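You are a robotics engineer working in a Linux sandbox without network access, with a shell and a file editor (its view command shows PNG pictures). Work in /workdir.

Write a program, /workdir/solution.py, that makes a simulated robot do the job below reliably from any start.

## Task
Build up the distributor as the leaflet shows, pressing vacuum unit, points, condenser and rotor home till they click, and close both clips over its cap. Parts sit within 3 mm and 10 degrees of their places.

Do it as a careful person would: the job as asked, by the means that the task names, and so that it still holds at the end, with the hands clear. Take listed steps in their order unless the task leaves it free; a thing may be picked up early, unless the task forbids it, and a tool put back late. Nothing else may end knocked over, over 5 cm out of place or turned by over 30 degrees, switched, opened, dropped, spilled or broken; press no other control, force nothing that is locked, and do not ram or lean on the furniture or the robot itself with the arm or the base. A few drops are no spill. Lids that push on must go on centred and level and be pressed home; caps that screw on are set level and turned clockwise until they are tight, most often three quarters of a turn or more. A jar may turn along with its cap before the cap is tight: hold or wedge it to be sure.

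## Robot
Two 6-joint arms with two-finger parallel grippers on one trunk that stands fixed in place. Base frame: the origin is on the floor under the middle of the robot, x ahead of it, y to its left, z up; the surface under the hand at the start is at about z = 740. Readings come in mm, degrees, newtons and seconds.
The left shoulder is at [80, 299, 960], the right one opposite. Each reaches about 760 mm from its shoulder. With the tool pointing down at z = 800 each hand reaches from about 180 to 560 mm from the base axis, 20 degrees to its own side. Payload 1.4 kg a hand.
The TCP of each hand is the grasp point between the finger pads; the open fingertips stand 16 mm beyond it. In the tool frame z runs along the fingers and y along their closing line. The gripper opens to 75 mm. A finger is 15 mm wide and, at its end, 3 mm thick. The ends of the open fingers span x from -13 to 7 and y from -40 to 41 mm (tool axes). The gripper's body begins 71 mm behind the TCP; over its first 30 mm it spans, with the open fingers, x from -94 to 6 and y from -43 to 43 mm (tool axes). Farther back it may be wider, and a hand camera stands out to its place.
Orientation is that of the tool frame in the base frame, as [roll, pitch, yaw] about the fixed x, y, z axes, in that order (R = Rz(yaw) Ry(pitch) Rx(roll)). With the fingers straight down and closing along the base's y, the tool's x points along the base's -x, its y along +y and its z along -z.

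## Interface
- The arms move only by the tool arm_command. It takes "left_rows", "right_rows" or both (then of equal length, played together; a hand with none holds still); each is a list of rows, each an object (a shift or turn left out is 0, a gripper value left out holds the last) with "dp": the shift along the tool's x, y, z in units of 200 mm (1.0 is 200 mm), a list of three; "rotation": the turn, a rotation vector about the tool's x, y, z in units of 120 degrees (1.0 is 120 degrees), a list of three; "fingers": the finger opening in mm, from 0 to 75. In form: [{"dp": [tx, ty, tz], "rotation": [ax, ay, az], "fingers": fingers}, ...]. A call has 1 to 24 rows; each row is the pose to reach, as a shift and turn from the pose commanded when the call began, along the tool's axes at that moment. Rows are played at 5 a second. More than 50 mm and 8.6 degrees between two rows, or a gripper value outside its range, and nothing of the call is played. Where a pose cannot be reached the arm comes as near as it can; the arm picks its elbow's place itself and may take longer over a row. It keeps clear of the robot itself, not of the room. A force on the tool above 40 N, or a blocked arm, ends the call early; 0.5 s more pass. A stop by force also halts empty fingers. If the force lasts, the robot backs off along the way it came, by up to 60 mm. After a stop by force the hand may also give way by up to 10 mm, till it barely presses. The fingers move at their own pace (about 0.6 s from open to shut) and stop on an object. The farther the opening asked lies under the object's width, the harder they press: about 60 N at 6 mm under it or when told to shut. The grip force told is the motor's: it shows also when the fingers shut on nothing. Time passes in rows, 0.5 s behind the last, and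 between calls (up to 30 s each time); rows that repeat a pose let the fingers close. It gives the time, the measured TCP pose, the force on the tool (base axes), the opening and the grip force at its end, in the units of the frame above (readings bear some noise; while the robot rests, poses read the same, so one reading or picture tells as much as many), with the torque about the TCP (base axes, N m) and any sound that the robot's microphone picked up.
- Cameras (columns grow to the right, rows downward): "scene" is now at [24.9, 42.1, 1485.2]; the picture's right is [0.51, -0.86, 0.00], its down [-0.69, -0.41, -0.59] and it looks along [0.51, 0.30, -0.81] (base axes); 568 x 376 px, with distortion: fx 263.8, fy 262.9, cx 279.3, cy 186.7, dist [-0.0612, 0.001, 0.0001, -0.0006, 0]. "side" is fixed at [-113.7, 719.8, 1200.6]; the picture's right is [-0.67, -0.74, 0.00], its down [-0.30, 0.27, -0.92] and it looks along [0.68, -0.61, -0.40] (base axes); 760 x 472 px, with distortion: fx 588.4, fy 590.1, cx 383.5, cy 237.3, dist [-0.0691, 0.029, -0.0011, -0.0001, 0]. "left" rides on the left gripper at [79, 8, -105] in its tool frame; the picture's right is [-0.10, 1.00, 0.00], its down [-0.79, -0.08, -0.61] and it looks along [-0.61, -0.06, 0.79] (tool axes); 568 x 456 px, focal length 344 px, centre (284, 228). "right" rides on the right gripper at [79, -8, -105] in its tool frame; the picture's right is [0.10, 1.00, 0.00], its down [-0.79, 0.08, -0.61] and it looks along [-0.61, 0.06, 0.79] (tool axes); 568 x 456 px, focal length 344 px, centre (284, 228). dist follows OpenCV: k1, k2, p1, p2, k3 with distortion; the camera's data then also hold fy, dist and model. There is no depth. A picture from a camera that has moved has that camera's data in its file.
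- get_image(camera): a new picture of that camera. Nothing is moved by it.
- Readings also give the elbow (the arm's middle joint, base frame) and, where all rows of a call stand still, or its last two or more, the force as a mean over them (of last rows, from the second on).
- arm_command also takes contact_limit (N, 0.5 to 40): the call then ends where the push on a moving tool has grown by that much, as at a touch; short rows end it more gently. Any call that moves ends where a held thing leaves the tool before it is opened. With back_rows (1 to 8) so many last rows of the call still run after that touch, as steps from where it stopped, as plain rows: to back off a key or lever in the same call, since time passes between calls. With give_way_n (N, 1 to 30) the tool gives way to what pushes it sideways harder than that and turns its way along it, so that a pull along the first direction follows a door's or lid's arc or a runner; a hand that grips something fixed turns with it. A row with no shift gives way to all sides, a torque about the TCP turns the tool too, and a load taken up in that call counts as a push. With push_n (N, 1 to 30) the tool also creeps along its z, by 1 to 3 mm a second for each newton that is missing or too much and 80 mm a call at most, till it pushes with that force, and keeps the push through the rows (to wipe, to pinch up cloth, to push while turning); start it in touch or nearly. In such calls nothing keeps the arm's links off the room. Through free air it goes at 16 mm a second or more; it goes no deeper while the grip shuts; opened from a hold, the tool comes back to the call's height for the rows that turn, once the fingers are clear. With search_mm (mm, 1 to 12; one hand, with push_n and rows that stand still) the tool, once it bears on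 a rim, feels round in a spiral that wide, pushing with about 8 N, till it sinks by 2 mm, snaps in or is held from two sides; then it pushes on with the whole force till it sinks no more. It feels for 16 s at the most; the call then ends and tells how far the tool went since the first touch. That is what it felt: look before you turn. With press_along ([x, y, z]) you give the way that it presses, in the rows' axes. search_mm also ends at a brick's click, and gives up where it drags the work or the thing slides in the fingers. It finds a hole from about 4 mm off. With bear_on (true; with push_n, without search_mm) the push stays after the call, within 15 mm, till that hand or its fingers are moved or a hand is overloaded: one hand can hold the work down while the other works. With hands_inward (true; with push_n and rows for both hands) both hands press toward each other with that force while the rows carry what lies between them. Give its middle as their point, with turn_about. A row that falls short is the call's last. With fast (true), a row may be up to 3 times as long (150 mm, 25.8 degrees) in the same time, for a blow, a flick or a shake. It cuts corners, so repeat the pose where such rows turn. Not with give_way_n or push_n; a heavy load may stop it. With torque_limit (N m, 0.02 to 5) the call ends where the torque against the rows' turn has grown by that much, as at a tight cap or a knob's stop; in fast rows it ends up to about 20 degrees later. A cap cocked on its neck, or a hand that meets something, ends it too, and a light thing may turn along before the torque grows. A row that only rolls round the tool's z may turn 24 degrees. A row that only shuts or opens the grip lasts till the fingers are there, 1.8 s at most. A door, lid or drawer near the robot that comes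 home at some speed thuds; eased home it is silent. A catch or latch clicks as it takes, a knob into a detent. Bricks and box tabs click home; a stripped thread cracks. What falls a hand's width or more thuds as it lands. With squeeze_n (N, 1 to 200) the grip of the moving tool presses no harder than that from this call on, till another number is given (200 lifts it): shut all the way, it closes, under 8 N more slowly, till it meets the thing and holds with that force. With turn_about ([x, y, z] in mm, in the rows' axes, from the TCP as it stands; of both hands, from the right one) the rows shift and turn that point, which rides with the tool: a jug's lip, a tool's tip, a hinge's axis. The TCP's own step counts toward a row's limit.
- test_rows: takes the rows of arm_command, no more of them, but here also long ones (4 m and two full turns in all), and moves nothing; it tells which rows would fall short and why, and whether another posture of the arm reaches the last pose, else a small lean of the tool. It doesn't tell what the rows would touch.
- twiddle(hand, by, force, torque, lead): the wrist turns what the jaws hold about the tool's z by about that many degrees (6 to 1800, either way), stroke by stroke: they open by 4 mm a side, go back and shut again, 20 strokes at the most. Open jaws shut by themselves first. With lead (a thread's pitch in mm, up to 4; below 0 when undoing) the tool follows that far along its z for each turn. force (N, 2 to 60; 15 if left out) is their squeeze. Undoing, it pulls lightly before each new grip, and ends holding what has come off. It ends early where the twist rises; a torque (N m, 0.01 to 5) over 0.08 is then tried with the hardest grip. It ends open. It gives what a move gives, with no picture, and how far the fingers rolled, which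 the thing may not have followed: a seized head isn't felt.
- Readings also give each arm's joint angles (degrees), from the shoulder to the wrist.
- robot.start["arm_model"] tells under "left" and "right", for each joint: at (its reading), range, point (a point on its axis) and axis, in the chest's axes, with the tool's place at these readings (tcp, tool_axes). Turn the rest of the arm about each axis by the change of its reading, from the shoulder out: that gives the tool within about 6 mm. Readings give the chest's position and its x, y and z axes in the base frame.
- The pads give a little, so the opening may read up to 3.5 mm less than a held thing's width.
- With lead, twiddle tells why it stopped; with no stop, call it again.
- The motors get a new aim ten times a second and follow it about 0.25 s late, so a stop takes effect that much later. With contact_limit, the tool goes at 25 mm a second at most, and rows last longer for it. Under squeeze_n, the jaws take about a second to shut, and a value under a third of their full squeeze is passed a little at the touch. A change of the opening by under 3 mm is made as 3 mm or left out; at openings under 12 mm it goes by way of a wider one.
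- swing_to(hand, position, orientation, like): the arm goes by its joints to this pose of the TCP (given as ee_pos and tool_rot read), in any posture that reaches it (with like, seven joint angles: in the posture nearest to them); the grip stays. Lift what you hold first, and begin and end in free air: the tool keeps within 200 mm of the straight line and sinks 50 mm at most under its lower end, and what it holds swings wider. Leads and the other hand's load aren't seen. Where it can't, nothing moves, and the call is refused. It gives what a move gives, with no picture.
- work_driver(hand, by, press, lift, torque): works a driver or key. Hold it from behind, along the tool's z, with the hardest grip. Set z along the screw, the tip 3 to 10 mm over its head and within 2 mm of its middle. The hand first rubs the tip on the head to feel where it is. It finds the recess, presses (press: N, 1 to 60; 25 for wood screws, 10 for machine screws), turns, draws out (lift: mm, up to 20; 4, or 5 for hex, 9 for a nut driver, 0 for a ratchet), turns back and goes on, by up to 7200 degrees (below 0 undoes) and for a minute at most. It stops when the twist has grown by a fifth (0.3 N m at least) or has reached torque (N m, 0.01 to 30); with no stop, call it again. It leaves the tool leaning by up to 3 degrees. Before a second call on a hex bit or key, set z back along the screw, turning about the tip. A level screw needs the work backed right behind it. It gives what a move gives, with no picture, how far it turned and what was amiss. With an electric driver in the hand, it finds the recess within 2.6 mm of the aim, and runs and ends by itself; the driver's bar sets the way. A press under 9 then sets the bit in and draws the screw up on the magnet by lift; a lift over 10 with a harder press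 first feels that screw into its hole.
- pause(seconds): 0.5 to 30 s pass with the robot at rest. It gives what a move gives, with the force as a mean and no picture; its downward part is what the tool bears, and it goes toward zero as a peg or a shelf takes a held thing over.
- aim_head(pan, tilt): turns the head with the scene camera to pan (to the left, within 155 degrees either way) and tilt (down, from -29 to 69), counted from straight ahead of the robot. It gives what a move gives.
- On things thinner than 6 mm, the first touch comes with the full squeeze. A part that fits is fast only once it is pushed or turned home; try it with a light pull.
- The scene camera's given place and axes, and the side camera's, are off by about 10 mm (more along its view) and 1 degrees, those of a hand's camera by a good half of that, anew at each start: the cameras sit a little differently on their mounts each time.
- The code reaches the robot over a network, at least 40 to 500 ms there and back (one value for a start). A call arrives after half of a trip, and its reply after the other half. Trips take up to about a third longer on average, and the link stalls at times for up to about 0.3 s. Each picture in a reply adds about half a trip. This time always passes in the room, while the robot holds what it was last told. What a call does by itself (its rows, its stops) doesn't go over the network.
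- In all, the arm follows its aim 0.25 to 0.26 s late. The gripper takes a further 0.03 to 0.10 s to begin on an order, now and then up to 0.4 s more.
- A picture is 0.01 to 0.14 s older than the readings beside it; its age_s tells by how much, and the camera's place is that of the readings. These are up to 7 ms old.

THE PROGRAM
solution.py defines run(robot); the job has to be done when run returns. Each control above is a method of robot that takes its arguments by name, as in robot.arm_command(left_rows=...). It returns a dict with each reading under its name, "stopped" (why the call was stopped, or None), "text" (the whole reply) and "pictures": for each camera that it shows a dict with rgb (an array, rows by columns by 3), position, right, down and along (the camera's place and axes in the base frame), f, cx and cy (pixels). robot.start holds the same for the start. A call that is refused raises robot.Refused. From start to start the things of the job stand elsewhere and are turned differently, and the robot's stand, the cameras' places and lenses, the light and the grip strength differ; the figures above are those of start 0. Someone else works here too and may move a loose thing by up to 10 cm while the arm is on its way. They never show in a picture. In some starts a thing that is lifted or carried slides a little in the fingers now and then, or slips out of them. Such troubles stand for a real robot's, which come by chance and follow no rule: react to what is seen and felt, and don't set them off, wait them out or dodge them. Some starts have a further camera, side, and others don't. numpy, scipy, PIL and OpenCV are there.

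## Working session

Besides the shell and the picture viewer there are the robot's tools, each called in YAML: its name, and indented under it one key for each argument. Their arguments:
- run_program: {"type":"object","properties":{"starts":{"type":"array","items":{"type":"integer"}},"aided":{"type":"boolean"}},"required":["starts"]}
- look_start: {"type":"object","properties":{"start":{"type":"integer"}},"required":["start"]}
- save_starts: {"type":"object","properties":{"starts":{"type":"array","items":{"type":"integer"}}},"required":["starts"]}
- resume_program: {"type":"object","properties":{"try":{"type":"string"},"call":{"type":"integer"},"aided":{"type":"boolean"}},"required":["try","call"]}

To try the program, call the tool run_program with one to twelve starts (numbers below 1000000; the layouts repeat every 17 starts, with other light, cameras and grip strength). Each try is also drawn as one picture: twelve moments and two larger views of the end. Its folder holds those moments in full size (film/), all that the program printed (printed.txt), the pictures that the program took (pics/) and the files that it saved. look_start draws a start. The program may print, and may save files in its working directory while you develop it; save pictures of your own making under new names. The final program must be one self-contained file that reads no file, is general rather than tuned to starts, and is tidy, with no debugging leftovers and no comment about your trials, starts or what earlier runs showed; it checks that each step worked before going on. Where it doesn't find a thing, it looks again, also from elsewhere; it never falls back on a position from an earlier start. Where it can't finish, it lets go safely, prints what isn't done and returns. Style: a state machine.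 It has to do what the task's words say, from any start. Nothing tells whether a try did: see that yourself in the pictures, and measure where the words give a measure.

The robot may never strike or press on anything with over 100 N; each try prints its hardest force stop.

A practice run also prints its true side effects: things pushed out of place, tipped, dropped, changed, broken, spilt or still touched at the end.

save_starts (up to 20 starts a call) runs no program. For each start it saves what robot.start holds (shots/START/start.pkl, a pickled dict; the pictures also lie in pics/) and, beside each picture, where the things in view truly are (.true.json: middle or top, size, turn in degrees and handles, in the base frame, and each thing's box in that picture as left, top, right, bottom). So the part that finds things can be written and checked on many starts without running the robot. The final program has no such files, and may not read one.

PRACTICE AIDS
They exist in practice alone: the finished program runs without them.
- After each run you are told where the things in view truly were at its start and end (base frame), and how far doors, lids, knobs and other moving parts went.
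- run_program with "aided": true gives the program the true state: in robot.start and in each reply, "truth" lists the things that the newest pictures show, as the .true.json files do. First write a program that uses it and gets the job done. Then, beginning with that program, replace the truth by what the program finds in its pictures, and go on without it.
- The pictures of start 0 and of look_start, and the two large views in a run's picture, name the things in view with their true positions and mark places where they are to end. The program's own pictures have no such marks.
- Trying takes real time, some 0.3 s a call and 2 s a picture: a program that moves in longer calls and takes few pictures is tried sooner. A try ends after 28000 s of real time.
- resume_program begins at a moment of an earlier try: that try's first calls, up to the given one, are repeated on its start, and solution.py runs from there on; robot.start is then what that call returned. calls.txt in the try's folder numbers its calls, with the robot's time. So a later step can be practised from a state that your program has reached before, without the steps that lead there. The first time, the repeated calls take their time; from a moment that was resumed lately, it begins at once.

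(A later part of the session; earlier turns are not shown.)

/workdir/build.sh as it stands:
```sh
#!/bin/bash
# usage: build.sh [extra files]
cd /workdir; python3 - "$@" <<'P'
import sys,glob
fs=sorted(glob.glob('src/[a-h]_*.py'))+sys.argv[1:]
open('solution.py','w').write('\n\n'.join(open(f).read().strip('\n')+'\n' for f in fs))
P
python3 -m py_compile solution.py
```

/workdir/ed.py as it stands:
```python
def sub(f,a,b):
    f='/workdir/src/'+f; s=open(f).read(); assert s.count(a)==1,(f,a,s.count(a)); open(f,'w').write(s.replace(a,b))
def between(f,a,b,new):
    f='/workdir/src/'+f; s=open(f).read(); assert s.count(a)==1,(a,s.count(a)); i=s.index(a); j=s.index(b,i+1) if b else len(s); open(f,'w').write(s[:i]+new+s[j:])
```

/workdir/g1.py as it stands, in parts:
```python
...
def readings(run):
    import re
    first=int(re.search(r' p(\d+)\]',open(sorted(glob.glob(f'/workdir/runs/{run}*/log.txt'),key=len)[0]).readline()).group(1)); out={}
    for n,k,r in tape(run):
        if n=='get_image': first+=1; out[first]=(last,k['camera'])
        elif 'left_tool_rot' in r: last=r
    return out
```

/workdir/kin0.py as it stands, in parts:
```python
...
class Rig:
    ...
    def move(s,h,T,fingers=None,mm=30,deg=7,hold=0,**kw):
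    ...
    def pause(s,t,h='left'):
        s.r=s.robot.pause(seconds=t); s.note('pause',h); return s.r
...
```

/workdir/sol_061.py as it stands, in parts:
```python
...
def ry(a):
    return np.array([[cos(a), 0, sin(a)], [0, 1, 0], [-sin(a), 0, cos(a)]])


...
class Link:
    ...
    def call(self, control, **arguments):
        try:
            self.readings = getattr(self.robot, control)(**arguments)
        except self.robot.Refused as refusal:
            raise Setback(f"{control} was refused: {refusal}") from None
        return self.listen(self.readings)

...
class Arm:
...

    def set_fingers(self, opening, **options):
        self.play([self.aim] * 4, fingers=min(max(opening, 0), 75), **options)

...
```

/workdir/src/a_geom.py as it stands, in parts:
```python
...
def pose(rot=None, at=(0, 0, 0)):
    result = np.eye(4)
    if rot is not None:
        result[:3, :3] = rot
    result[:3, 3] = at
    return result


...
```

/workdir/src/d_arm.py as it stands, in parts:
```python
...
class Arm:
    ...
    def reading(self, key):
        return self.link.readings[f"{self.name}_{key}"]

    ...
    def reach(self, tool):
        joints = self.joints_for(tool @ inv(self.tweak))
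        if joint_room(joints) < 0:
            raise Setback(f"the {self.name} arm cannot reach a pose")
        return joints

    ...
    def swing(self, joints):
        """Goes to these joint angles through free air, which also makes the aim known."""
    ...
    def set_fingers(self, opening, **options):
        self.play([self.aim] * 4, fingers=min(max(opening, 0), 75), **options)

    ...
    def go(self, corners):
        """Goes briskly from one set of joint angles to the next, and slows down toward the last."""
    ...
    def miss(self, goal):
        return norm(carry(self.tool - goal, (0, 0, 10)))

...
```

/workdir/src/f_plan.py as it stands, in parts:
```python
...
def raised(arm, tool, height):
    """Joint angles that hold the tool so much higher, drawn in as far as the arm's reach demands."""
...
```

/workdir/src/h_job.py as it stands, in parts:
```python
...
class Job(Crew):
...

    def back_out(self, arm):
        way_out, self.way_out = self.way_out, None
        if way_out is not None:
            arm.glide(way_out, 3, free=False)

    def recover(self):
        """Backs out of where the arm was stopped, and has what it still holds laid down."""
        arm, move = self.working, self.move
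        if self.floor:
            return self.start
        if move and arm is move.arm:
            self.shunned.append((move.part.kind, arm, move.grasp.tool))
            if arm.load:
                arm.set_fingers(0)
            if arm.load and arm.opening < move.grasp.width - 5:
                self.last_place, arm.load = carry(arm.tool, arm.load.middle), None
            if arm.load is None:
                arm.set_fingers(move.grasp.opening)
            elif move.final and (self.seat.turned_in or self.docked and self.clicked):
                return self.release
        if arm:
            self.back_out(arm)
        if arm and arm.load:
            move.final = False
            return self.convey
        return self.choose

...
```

resume_program:
  try: "061_start213"
  call: 146
  aided: true

```text
start 213: the program ran to its end; ended at 399 s after 3 calls; force stops 0; side effects: distributor vacuum is still touched; picture: runs/065_start213/film.png
truly, at the start (base frame, mm): breaker plate middle [618.0, 75.0, 749.0], turned -171.0 degrees; distributor shaft middle [496.0, 262.0, 787.0], turned 164.0 degrees; advance weight middle [290.0, 121.0, 744.0], turned -88.0 degrees; advance weight middle [338.0, -113.0, 744.0], turned -5.0 degrees; distributor cap middle [377.0, 27.0, 790.0], turned -80.0 degrees; vacuum unit middle [326.0, 190.0, 763.0], turned -101.0 degrees; breaker points middle [644.0, 190.0, 747.0], turned 119.0 degrees; condenser middle [412.0, 210.0, 748.0], turned 140.0 degrees; rotor middle [511.0, -217.0, 749.0], turned -53.0 degrees; left spring clip middle [513.0, 206.0, 812.0], turned to 75.0 degrees (shut 0.0, open 75.0); right spring clip middle [513.0, 44.0, 812.0], turned to 75.0 degrees (shut 0.0, open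 75.0)
truly, at the end (base frame, mm): breaker plate middle [618.0, 75.0, 749.0], turned -171.0 degrees; distributor shaft middle [496.0, 262.0, 787.0], turned 164.0 degrees; advance weight middle [290.0, 121.0, 744.0], turned -88.0 degrees; advance weight middle [338.0, -113.0, 744.0], turned -5.0 degrees; distributor cap middle [377.0, 27.0, 790.0], turned -80.0 degrees; vacuum unit middle [450.0, 125.0, 794.0], turned -90.0 degrees; breaker points middle [644.0, 190.0, 747.0], turned 119.0 degrees; condenser middle [412.0, 210.0, 748.0], turned 140.0 degrees; rotor middle [511.0, -217.0, 749.0], turned -53.0 degrees; right spring clip middle [513.0, 44.0, 812.0], turned to 75.0 degrees (shut 0.0, open 75.0); left spring clip middle [513.0, 206.0, 812.0], turned to 75.0 degrees (shut 0.0, open 75.0); brass thrust washer middle [398.0, -485.0, 744.0], turned -90.0 degrees; distributor leaflet middle [777.0, 125.0, 873.0], turned -90.0 degrees; zinc anode middle [398.0, -560.0, 747.0], turned -90.0 degrees; new propeller middle [523.0, -550.0, 757.0], turned -90.0 degrees
truly, parts that move: left spring clip turns from 0 (shut) to 75 (open) degrees: 75 at the start, 75 to 75 on the way, 75 at the end; right spring clip turns from 0 (shut) to 75 (open) degrees: 75 at the start, 75 to 75 on the way, 75 at the end
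{'t': 397.8, 'stopped': None, 'left_ee_pos': [445.6, 124.6, 795.0], 'left_tool_rot': [179.7, 20.8, -179.9], 'left_wrist_force': [1.2, 0.2, 2.7], 'left_opening': 44.3, 'left_joint angles': [25.6, 35.5, 0.0, 101.6, 24.2, 99.2, 24.3]} None
```

```bash
cd /workdir && cat > solution.py <<'E'
import numpy as np
from scipy.spatial.transform import Rotation
def show(tag, s):
    v = [t['centre'] for t in (s.get('truth', {}).get('things', []) if isinstance(s.get('truth'), dict) else s.get('truth', [])) if 'vacuum' in t['name']]
    print(tag, [s.get(k) for k in ('t', 'stopped', 'left_ee_pos', 'left_tool_rot', 'left_wrist_force', 'left_opening', 'left_joint angles')], s.get('heard'), v)
def run(robot):
    s = robot.start
    show('start', s)
    s = robot.pause(seconds=0.5); show('pause', s)
    s = robot.arm_command(left_rows=[{'fingers': 0}] * 4); show('zero', s)
    for k in range(3):
        R = Rotation.from_euler('xyz', s['left_tool_rot'], degrees=True).as_matrix()
        d = R.T @ np.array([-10, 0, 0]) / 200
        s = robot.arm_command(left_rows=[{'dp': (d * q / 4).tolist()} for q in range(1, 5)]); show('back10', s)
        show('img', robot.get_image(camera='left'))
E
```

```text
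(no output)
```

resume_program:
  try: "061_start213"
  call: 144
  aided: true

```text
start 213: the program ran to its end; ended at 402 s after 8 calls; force stops 0; side effects: distributor vacuum is still touched; picture: runs/066_start213/film.png
truly, at the start (base frame, mm): breaker plate middle [618.0, 75.0, 749.0], turned -171.0 degrees; distributor shaft middle [496.0, 262.0, 787.0], turned 164.0 degrees; advance weight middle [290.0, 121.0, 744.0], turned -88.0 degrees; advance weight middle [338.0, -113.0, 744.0], turned -5.0 degrees; distributor cap middle [377.0, 27.0, 790.0], turned -80.0 degrees; vacuum unit middle [326.0, 190.0, 763.0], turned -101.0 degrees; breaker points middle [644.0, 190.0, 747.0], turned 119.0 degrees; condenser middle [412.0, 210.0, 748.0], turned 140.0 degrees; rotor middle [511.0, -217.0, 749.0], turned -53.0 degrees; left spring clip middle [513.0, 206.0, 812.0], turned to 75.0 degrees (shut 0.0, open 75.0); right spring clip middle [513.0, 44.0, 812.0], turned to 75.0 degrees (shut 0.0, open 75.0)
truly, at the end (base frame, mm): breaker plate middle [618.0, 75.0, 749.0], turned -171.0 degrees; distributor shaft middle [496.0, 262.0, 787.0], turned 164.0 degrees; advance weight middle [290.0, 121.0, 744.0], turned -88.0 degrees; advance weight middle [338.0, -113.0, 744.0], turned -5.0 degrees; distributor cap middle [377.0, 27.0, 790.0], turned -80.0 degrees; vacuum unit middle [432.0, 128.0, 789.0], turned -89.0 degrees; breaker points middle [644.0, 190.0, 747.0], turned 119.0 degrees; condenser middle [412.0, 210.0, 748.0], turned 140.0 degrees; rotor middle [511.0, -217.0, 749.0], turned -53.0 degrees; left spring clip middle [513.0, 206.0, 812.0], turned to 75.0 degrees (shut 0.0, open 75.0); right spring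 clip middle [513.0, 44.0, 812.0], turned to 75.0 degrees (shut 0.0, open 75.0); brass thrust washer middle [398.0, -485.0, 744.0], turned -90.0 degrees; zinc anode middle [398.0, -560.0, 747.0], turned -90.0 degrees; distributor leaflet middle [777.0, 125.0, 873.0], turned -90.0 degrees; new propeller middle [523.0, -550.0, 757.0], turned -90.0 degrees
truly, parts that move: left spring clip turns from 0 (shut) to 75 (open) degrees: 75 at the start, 75 to 75 on the way, 75 at the end; right spring clip turns from 0 (shut) to 75 (open) degrees: 75 at the start, 75 to 75 on the way, 75 at the end
start [392.6, 'stopped in row 8 (left hand): the arm was blocked (hand on something outside); the commanded pose is now the measured one', [435.0, 129.8, 801.2], [-179.8, 13.8, 180.0], [-3.8, 2.1, 1.2], 44.6, [24.2, 37.1, 0.0, 96.5, 33.8, 95.4, 23.5]] None [[438.0, 127.0, 799.0]]
pause [393.9, None, [444.8, 127.5, 798.3], [-179.9, 15.7, -179.9], [-2.1, -0.4, 2.8], 44.3, [24.3, 38.0, 0.0, 95.8, 31.8, 96.3, 23.5]] None [[448.0, 125.0, 797.0]]
zero [395.5, None, [444.8, 127.5, 798.3], [-179.9, 15.7, -179.9], [-2.5, -0.2, 2.6], 44.3, [24.3, 38.0, 0.0, 95.8, 31.8, 96.3, 23.5]] None [[448.0, 125.0, 797.0]]
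back10 [397.1, None, [444.6, 126.6, 797.4], [-179.5, 17.5, -179.8], [0.4, -0.7, 0.8], 44.3, [24.6, 36.8, 0.0, 98.3, 28.8, 96.8, 23.8]] None [[448.0, 125.0, 796.0]]
img [None, None, None, None, None, None, None] None [[448.0, 125.0, 796.0]]
back10 [399.2, None, [442.5, 125.1, 796.2], [-179.2, 19.1, -179.3], [2.3, -1.2, -0.2], 44.3, [25.0, 35.5, 0.0, 101.0, 25.8, 97.4, 24.4]] None [[447.0, 125.0, 795.0]]
img [None, None, None, None, None, None, None] None [[447.0, 125.0, 795.0]]
back10 [401.2, None, [427.2, 128.3, 790.8], [180.0, 17.9, -179.4], [2.1, -0.4, -1.2], 44.3, [25.6, 34.4, 0.0, 104.2, 25.2, 97.8, 25.1]] None [[432.0, 128.0, 789.0]]
img [None, None, None, None, None, None, None] None [[432.0, 128.0, 789.0]]
```

```bash
cd /workdir && cp -r src src_bak10 && grep -ln "def back_out" src/*.py && python3 - <<'E'
import glob
from ed import sub
f=[p for p in glob.glob('src/[a-h]_*.py') if 'def back_out' in open(p).read()][0]
sub(f,'''    def back_out(self, arm):
        way_out, self.way_out = self.way_out, None
        if way_out is not None:
            arm.glide(way_out, 3, free=False)
''','''    def back_out(self, arm):
        """Draws the hand back, and again where it falls short, as a stopped arm may be read while it still sways."""
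        way_out, self.way_out = self.way_out, None
        for _ in range(0 if way_out is None else 3):
            arm.glide(way_out, 3, free=False)
            if arm.aim_known or arm.miss(way_out) < 12:
                break
            arm.aim = arm.joints
''')
E
cat > exp/cur.py <<'E'
def run(robot):
    job = Job(robot); arm = job.arms[0]
    glide = arm.glide
    def logged(goal, *a, **k):
        glide(goal, *a, **k); print('glide', arm.reading('ee_pos'), arm.reading('tool_rot'), 'miss', round(arm.miss(goal), 1), arm.reading('wrist_force'))
    arm.glide = logged
    tool = arm.tool
    job.way_out = pose(ry(4) @ tool[:3, :3], tool[:3, 3] + (-15, -4, -7))
    arm.set_fingers(0)
    job.back_out(arm)
E
./build.sh exp/cur.py; tail -15 solution.py | head -5
```

```text
src/h_job.py
            state = state()
        except (Setback, np.linalg.LinAlgError) as setback:
            state = job.after(setback)

Traceback (most recent call last):
  File "<stdin>", line 4, in <module>
  File "/workdir/ed.py", line 2, in sub
    f='/workdir/src/'+f; s=open(f).read(); assert s.count(a)==1,(f,a,s.count(a)); open(f,'w').write(s.replace(a,b))
                           ~~~~^^^
FileNotFoundError: [Errno 2] No such file or directory: '/workdir/src/src/h_job.py'
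```

resume_program:
  try: "061_start213"
  call: 144

```text
start 213: the program ran to its end; ended at 398 s after 2 calls; force stops 0; side effects: distributor vacuum is still touched; picture: runs/067_start213/film.png
truly, at the start (base frame, mm): breaker plate middle [618.0, 75.0, 749.0], turned -171.0 degrees; distributor shaft middle [496.0, 262.0, 787.0], turned 164.0 degrees; advance weight middle [290.0, 121.0, 744.0], turned -88.0 degrees; advance weight middle [338.0, -113.0, 744.0], turned -5.0 degrees; distributor cap middle [377.0, 27.0, 790.0], turned -80.0 degrees; vacuum unit middle [326.0, 190.0, 763.0], turned -101.0 degrees; breaker points middle [644.0, 190.0, 747.0], turned 119.0 degrees; condenser middle [412.0, 210.0, 748.0], turned 140.0 degrees; rotor middle [511.0, -217.0, 749.0], turned -53.0 degrees; left spring clip middle [513.0, 206.0, 812.0], turned to 75.0 degrees (shut 0.0, open 75.0); right spring clip middle [513.0, 44.0, 812.0], turned to 75.0 degrees (shut 0.0, open 75.0)
truly, at the end (base frame, mm): breaker plate middle [618.0, 75.0, 749.0], turned -171.0 degrees; distributor shaft middle [496.0, 262.0, 787.0], turned 164.0 degrees; advance weight middle [290.0, 121.0, 744.0], turned -88.0 degrees; advance weight middle [338.0, -113.0, 744.0], turned -5.0 degrees; distributor cap middle [377.0, 27.0, 790.0], turned -80.0 degrees; vacuum unit middle [448.0, 125.0, 797.0], turned -90.0 degrees; breaker points middle [644.0, 190.0, 747.0], turned 119.0 degrees; condenser middle [412.0, 210.0, 748.0], turned 140.0 degrees; rotor middle [511.0, -217.0, 749.0], turned -53.0 degrees; right spring clip middle [513.0, 44.0, 812.0], turned to 75.0 degrees (shut 0.0, open 75.0); left spring clip middle [513.0, 206.0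, 812.0], turned to 75.0 degrees (shut 0.0, open 75.0); brass thrust washer middle [398.0, -485.0, 744.0], turned -90.0 degrees; distributor leaflet middle [777.0, 125.0, 873.0], turned -90.0 degrees; zinc anode middle [398.0, -560.0, 747.0], turned -90.0 degrees; new propeller middle [523.0, -550.0, 757.0], turned -90.0 degrees
truly, parts that move: left spring clip turns from 0 (shut) to 75 (open) degrees: 75 at the start, 75 to 75 on the way, 75 at the end; right spring clip turns from 0 (shut) to 75 (open) degrees: 75 at the start, 75 to 75 on the way, 75 at the end
glide [443.2, 124.4, 798.1] [179.5, 15.0, 179.8] miss 24.6 [-2.3, 1.4, 4.3]
```

```bash
cd /workdir && python3 - <<'E'
from ed import sub
sub('h_job.py','''    def back_out(self, arm):
        way_out, self.way_out = self.way_out, None
        if way_out is not None:
            arm.glide(way_out, 3, free=False)
''','''    def back_out(self, arm):
        """Draws the hand back, and again where it falls short, as a stopped arm may be read while it still sways."""
        way_out, self.way_out = self.way_out, None
        for _ in range(0 if way_out is None else 3):
            arm.glide(way_out, 3, free=False)
            if arm.aim_known or arm.miss(way_out) < 12:
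                break
            arm.aim = arm.joints
''')
E
./build.sh exp/cur.py; grep -n -A9 "def back_out" solution.py
```

```text
2573:    def back_out(self, arm):
2574-        """Draws the hand back, and again where it falls short, as a stopped arm may be read while it still sways."""
2575-        way_out, self.way_out = self.way_out, None
2576-        for _ in range(0 if way_out is None else 3):
2577-            arm.glide(way_out, 3, free=False)
2578-            if arm.aim_known or arm.miss(way_out) < 12:
2579-                break
2580-            arm.aim = arm.joints
2581-
2582-    def recover(self):
```

resume_program:
  try: "061_start213"
  call: 144

```text
start 213: the program ran to its end; ended at 403 s after 4 calls; force stops 0; side effects: distributor vacuum is still touched; picture: runs/068_start213/film.png
truly, at the start (base frame, mm): breaker plate middle [618.0, 75.0, 749.0], turned -171.0 degrees; distributor shaft middle [496.0, 262.0, 787.0], turned 164.0 degrees; advance weight middle [290.0, 121.0, 744.0], turned -88.0 degrees; advance weight middle [338.0, -113.0, 744.0], turned -5.0 degrees; distributor cap middle [377.0, 27.0, 790.0], turned -80.0 degrees; vacuum unit middle [326.0, 190.0, 763.0], turned -101.0 degrees; breaker points middle [644.0, 190.0, 747.0], turned 119.0 degrees; condenser middle [412.0, 210.0, 748.0], turned 140.0 degrees; rotor middle [511.0, -217.0, 749.0], turned -53.0 degrees; left spring clip middle [513.0, 206.0, 812.0], turned to 75.0 degrees (shut 0.0, open 75.0); right spring clip middle [513.0, 44.0, 812.0], turned to 75.0 degrees (shut 0.0, open 75.0)
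truly, at the end (base frame, mm): breaker plate middle [618.0, 75.0, 749.0], turned -171.0 degrees; distributor shaft middle [496.0, 262.0, 787.0], turned 164.0 degrees; advance weight middle [290.0, 121.0, 744.0], turned -88.0 degrees; advance weight middle [338.0, -113.0, 744.0], turned -5.0 degrees; distributor cap middle [377.0, 27.0, 790.0], turned -80.0 degrees; vacuum unit middle [392.0, 125.0, 778.0], turned -91.0 degrees; breaker points middle [644.0, 190.0, 747.0], turned 119.0 degrees; condenser middle [412.0, 210.0, 748.0], turned 140.0 degrees; rotor middle [511.0, -217.0, 749.0], turned -53.0 degrees; left spring clip middle [513.0, 206.0, 812.0], turned to 75.0 degrees (shut 0.0, open 75.0); right spring clip middle [513.0, 44.0, 812.0], turned to 75.0 degrees (shut 0.0, open 75.0); brass thrust washer middle [398.0, -485.0, 744.0], turned -90.0 degrees; zinc anode middle [398.0, -560.0, 747.0], turned -90.0 degrees; distributor leaflet middle [777.0, 125.0, 873.0], turned -90.0 degrees; new propeller middle [523.0, -550.0, 757.0], turned -90.0 degrees
truly, parts that move: left spring clip turns from 0 (shut) to 75 (open) degrees: 75 at the start, 75 to 75 on the way, 75 at the end; right spring clip turns from 0 (shut) to 75 (open) degrees: 75 at the start, 75 to 75 on the way, 75 at the end
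glide [443.3, 124.3, 798.0] [179.3, 15.1, 179.7] miss 24.7 [-2.1, 1.5, 4.3]
glide [442.1, 123.3, 797.9] [-179.4, 14.6, -178.7] miss 23.5 [1.6, -0.2, 4.4]
glide [387.7, 124.5, 781.7] [-179.5, 2.9, 179.1] miss 34.6 [0.3, -0.1, -1.3]
```

```bash
cd /workdir && cp src_bak10/h_job.py src/h_job.py && grep -ln "def set_fingers" src/*.py && python3 - <<'E'
from ed import sub
import glob,os
f=os.path.basename([p for p in glob.glob('src/[a-h]_*.py') if 'def set_fingers' in open(p).read()][0])
sub(f,'''    def set_fingers(self, opening, **options):
''','''    def come_to_rest(self):
        """Reads the aim anew if the arm has just been stopped, as it may still have swayed then."""
        if self.link.readings.get("stopped"):
            self.link.call("pause", seconds=0.5)
            self.aim = self.joints

    def set_fingers(self, opening, **options):
''')
sub('h_job.py','''            return self.start
        if move and arm is move.arm:
''','''            return self.start
        if arm:
            arm.come_to_rest()
        if move and arm is move.arm:
''')
E
cat > exp/cur.py <<'E'
def run(robot):
    job = Job(robot); arm = job.arms[0]
    glide = arm.glide
    def logged(goal, *a, **k):
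        glide(goal, *a, **k); print('glide', arm.reading('ee_pos'), arm.reading('tool_rot'), 'miss', round(arm.miss(goal), 1), arm.reading('wrist_force'))
    arm.glide = logged
    tool = arm.tool
    job.way_out = pose(ry(-4.5) @ tool[:3, :3], tool[:3, 3] + (-14, -4, -7))
    arm.come_to_rest()
    arm.set_fingers(0)
    job.back_out(arm)
E
./build.sh exp/cur.py; diff <(head -n -12 solution.py) sol_061.py; grep -n "Seat(VACUUM" -A1 solution.py
```

```text
src/d_arm.py
925,930d924
<     def come_to_rest(self):
<         """Reads the aim anew if the arm has just been stopped, as it may still have swayed then."""
<         if self.link.readings.get("stopped"):
<             self.link.call("pause", seconds=0.5)
<             self.aim = self.joints
< 
2589,2590d2582
<         if arm:
<             arm.come_to_rest()
2634d2625
< 
1625:    Seat(VACUUM, HOUSING, [shift(-30.8, 0, 54)], 12.7, 8.5, way=(1, 0, 0), clicks=True),
1626-    Seat(PLATE, HOUSING, [shift(0, 0, 74)], 10, 4),
```

resume_program:
  try: "061_start213"
  call: 144

```text
start 213: the program ran to its end; ended at 399 s after 3 calls; force stops 0; side effects: distributor vacuum is still touched; picture: runs/069_start213/film.png
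truly, at the start (base frame, mm): breaker plate middle [618.0, 75.0, 749.0], turned -171.0 degrees; distributor shaft middle [496.0, 262.0, 787.0], turned 164.0 degrees; advance weight middle [290.0, 121.0, 744.0], turned -88.0 degrees; advance weight middle [338.0, -113.0, 744.0], turned -5.0 degrees; distributor cap middle [377.0, 27.0, 790.0], turned -80.0 degrees; vacuum unit middle [326.0, 190.0, 763.0], turned -101.0 degrees; breaker points middle [644.0, 190.0, 747.0], turned 119.0 degrees; condenser middle [412.0, 210.0, 748.0], turned 140.0 degrees; rotor middle [511.0, -217.0, 749.0], turned -53.0 degrees; left spring clip middle [513.0, 206.0, 812.0], turned to 75.0 degrees (shut 0.0, open 75.0); right spring clip middle [513.0, 44.0, 812.0], turned to 75.0 degrees (shut 0.0, open 75.0)
truly, at the end (base frame, mm): breaker plate middle [618.0, 75.0, 749.0], turned -171.0 degrees; distributor shaft middle [496.0, 262.0, 787.0], turned 164.0 degrees; advance weight middle [290.0, 121.0, 744.0], turned -88.0 degrees; advance weight middle [338.0, -113.0, 744.0], turned -5.0 degrees; distributor cap middle [377.0, 27.0, 790.0], turned -80.0 degrees; vacuum unit middle [443.0, 125.0, 794.0], turned -89.0 degrees; breaker points middle [644.0, 190.0, 747.0], turned 119.0 degrees; condenser middle [412.0, 210.0, 748.0], turned 140.0 degrees; rotor middle [511.0, -217.0, 749.0], turned -53.0 degrees; right spring clip middle [513.0, 44.0, 812.0], turned to 75.0 degrees (shut 0.0, open 75.0); left spring clip middle [513.0, 206.0, 812.0], turned to 75.0 degrees (shut 0.0, open 75.0); brass thrust washer middle [398.0, -485.0, 744.0], turned -90.0 degrees; distributor leaflet middle [777.0, 125.0, 873.0], turned -90.0 degrees; zinc anode middle [398.0, -560.0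, 747.0], turned -90.0 degrees; new propeller middle [523.0, -550.0, 757.0], turned -90.0 degrees
truly, parts that move: left spring clip turns from 0 (shut) to 75 (open) degrees: 75 at the start, 75 to 75 on the way, 75 at the end; right spring clip turns from 0 (shut) to 75 (open) degrees: 75 at the start, 75 to 75 on the way, 75 at the end
glide [438.5, 124.5, 794.3] [-179.6, 22.0, -179.2] miss 17.8 [2.3, -0.3, -0.6]
```

```bash
cd /workdir && cp src_bak10/h_job.py src_bak10/d_arm.py src/ && python3 - <<'E'
from ed import sub
sub('h_job.py','''    def back_out(self, arm):
        way_out, self.way_out = self.way_out, None
        if way_out is not None:
            arm.glide(way_out, 3, free=False)
''','''    def back_out(self, arm):
        """Draws the hand back. After a stop its aim may lie well beyond it, which a swing then sets right."""
        way_out, self.way_out = self.way_out, None
        if way_out is not None:
            arm.glide(way_out, 3, free=False)
            if not arm.aim_known and arm.miss(way_out) > 10:
                arm.swing(arm.reach(way_out))
''')
E
cat > exp/cur.py <<'E'
def run(robot):
    job = Job(robot); arm = job.arms[0]
    tool = arm.tool
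    goal = job.way_out = pose(ry(-4.5) @ tool[:3, :3], tool[:3, 3] + (-14, -4, -7))
    arm.set_fingers(0)
    job.back_out(arm)
    print(arm.reading('ee_pos'), arm.reading('tool_rot'), 'miss', round(arm.miss(goal), 1), arm.reading('wrist_force'), arm.aim_known)
    arm.go([raised(arm, arm.tool, 60)])
    print(arm.reading('ee_pos'), arm.reading('tool_rot'), arm.opening)
E
./build.sh exp/cur.py
```

```text
(no output)
```

resume_program:
  try: "061_start213"
  call: 144

```text
start 213: the program ran to its end; ended at 401 s after 4 calls; force stops 0; side effects: distributor vacuum is still touched; picture: runs/070_start213/film.png
truly, at the start (base frame, mm): breaker plate middle [618.0, 75.0, 749.0], turned -171.0 degrees; distributor shaft middle [496.0, 262.0, 787.0], turned 164.0 degrees; advance weight middle [290.0, 121.0, 744.0], turned -88.0 degrees; advance weight middle [338.0, -113.0, 744.0], turned -5.0 degrees; distributor cap middle [377.0, 27.0, 790.0], turned -80.0 degrees; vacuum unit middle [326.0, 190.0, 763.0], turned -101.0 degrees; breaker points middle [644.0, 190.0, 747.0], turned 119.0 degrees; condenser middle [412.0, 210.0, 748.0], turned 140.0 degrees; rotor middle [511.0, -217.0, 749.0], turned -53.0 degrees; left spring clip middle [513.0, 206.0, 812.0], turned to 75.0 degrees (shut 0.0, open 75.0); right spring clip middle [513.0, 44.0, 812.0], turned to 75.0 degrees (shut 0.0, open 75.0)
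truly, at the end (base frame, mm): breaker plate middle [618.0, 75.0, 749.0], turned -171.0 degrees; distributor shaft middle [496.0, 262.0, 787.0], turned 164.0 degrees; advance weight middle [290.0, 121.0, 744.0], turned -88.0 degrees; advance weight middle [338.0, -113.0, 744.0], turned -5.0 degrees; distributor cap middle [377.0, 27.0, 790.0], turned -80.0 degrees; vacuum unit middle [424.0, 129.0, 846.0], turned -90.0 degrees; breaker points middle [644.0, 190.0, 747.0], turned 119.0 degrees; condenser middle [412.0, 210.0, 748.0], turned 140.0 degrees; rotor middle [511.0, -217.0, 749.0], turned -53.0 degrees; left spring clip middle [513.0, 206.0, 812.0], turned to 75.0 degrees (shut 0.0, open 75.0); right spring clip middle [513.0, 44.0, 812.0], turned to 75.0 degrees (shut 0.0, open 75.0); brass thrust washer middle [398.0, -485.0, 744.0], turned -90.0 degrees; zinc anode middle [398.0, -560.0, 747.0], turned -90.0 degrees; distributor leaflet middle [777.0, 125.0, 873.0], turned -90.0 degrees; new propeller middle [523.0, -550.0, 757.0], turned -90.0 degrees
truly, parts that move: left spring clip turns from 0 (shut) to 75 (open) degrees: 75 at the start, 75 to 75 on the way, 75 at the end; right spring clip turns from 0 (shut) to 75 (open) degrees: 75 at the start, 75 to 75 on the way, 75 at the end
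[422.3, 127.7, 790.6] [-180.0, 18.3, -179.9] miss 4.4 [-1.2, 0.5, -0.9] True
[419.2, 129.3, 847.0] [179.7, 17.7, -179.9] 44.3
```

```bash
cd /workdir && ./build.sh && diff solution.py sol_061.py; cp solution.py sol_071.py; awk 'length>120' solution.py | wc -l; python3 -c "import ast;ast.parse(open('/workdir/solution.py').read())"
```

```text
2574d2573
<         """Draws the hand back. After a stop its aim may lie well beyond it, which a swing then sets right."""
2578,2579d2576
<             if not arm.aim_known and arm.miss(way_out) > 10:
<                 arm.swing(arm.reach(way_out))
0
```

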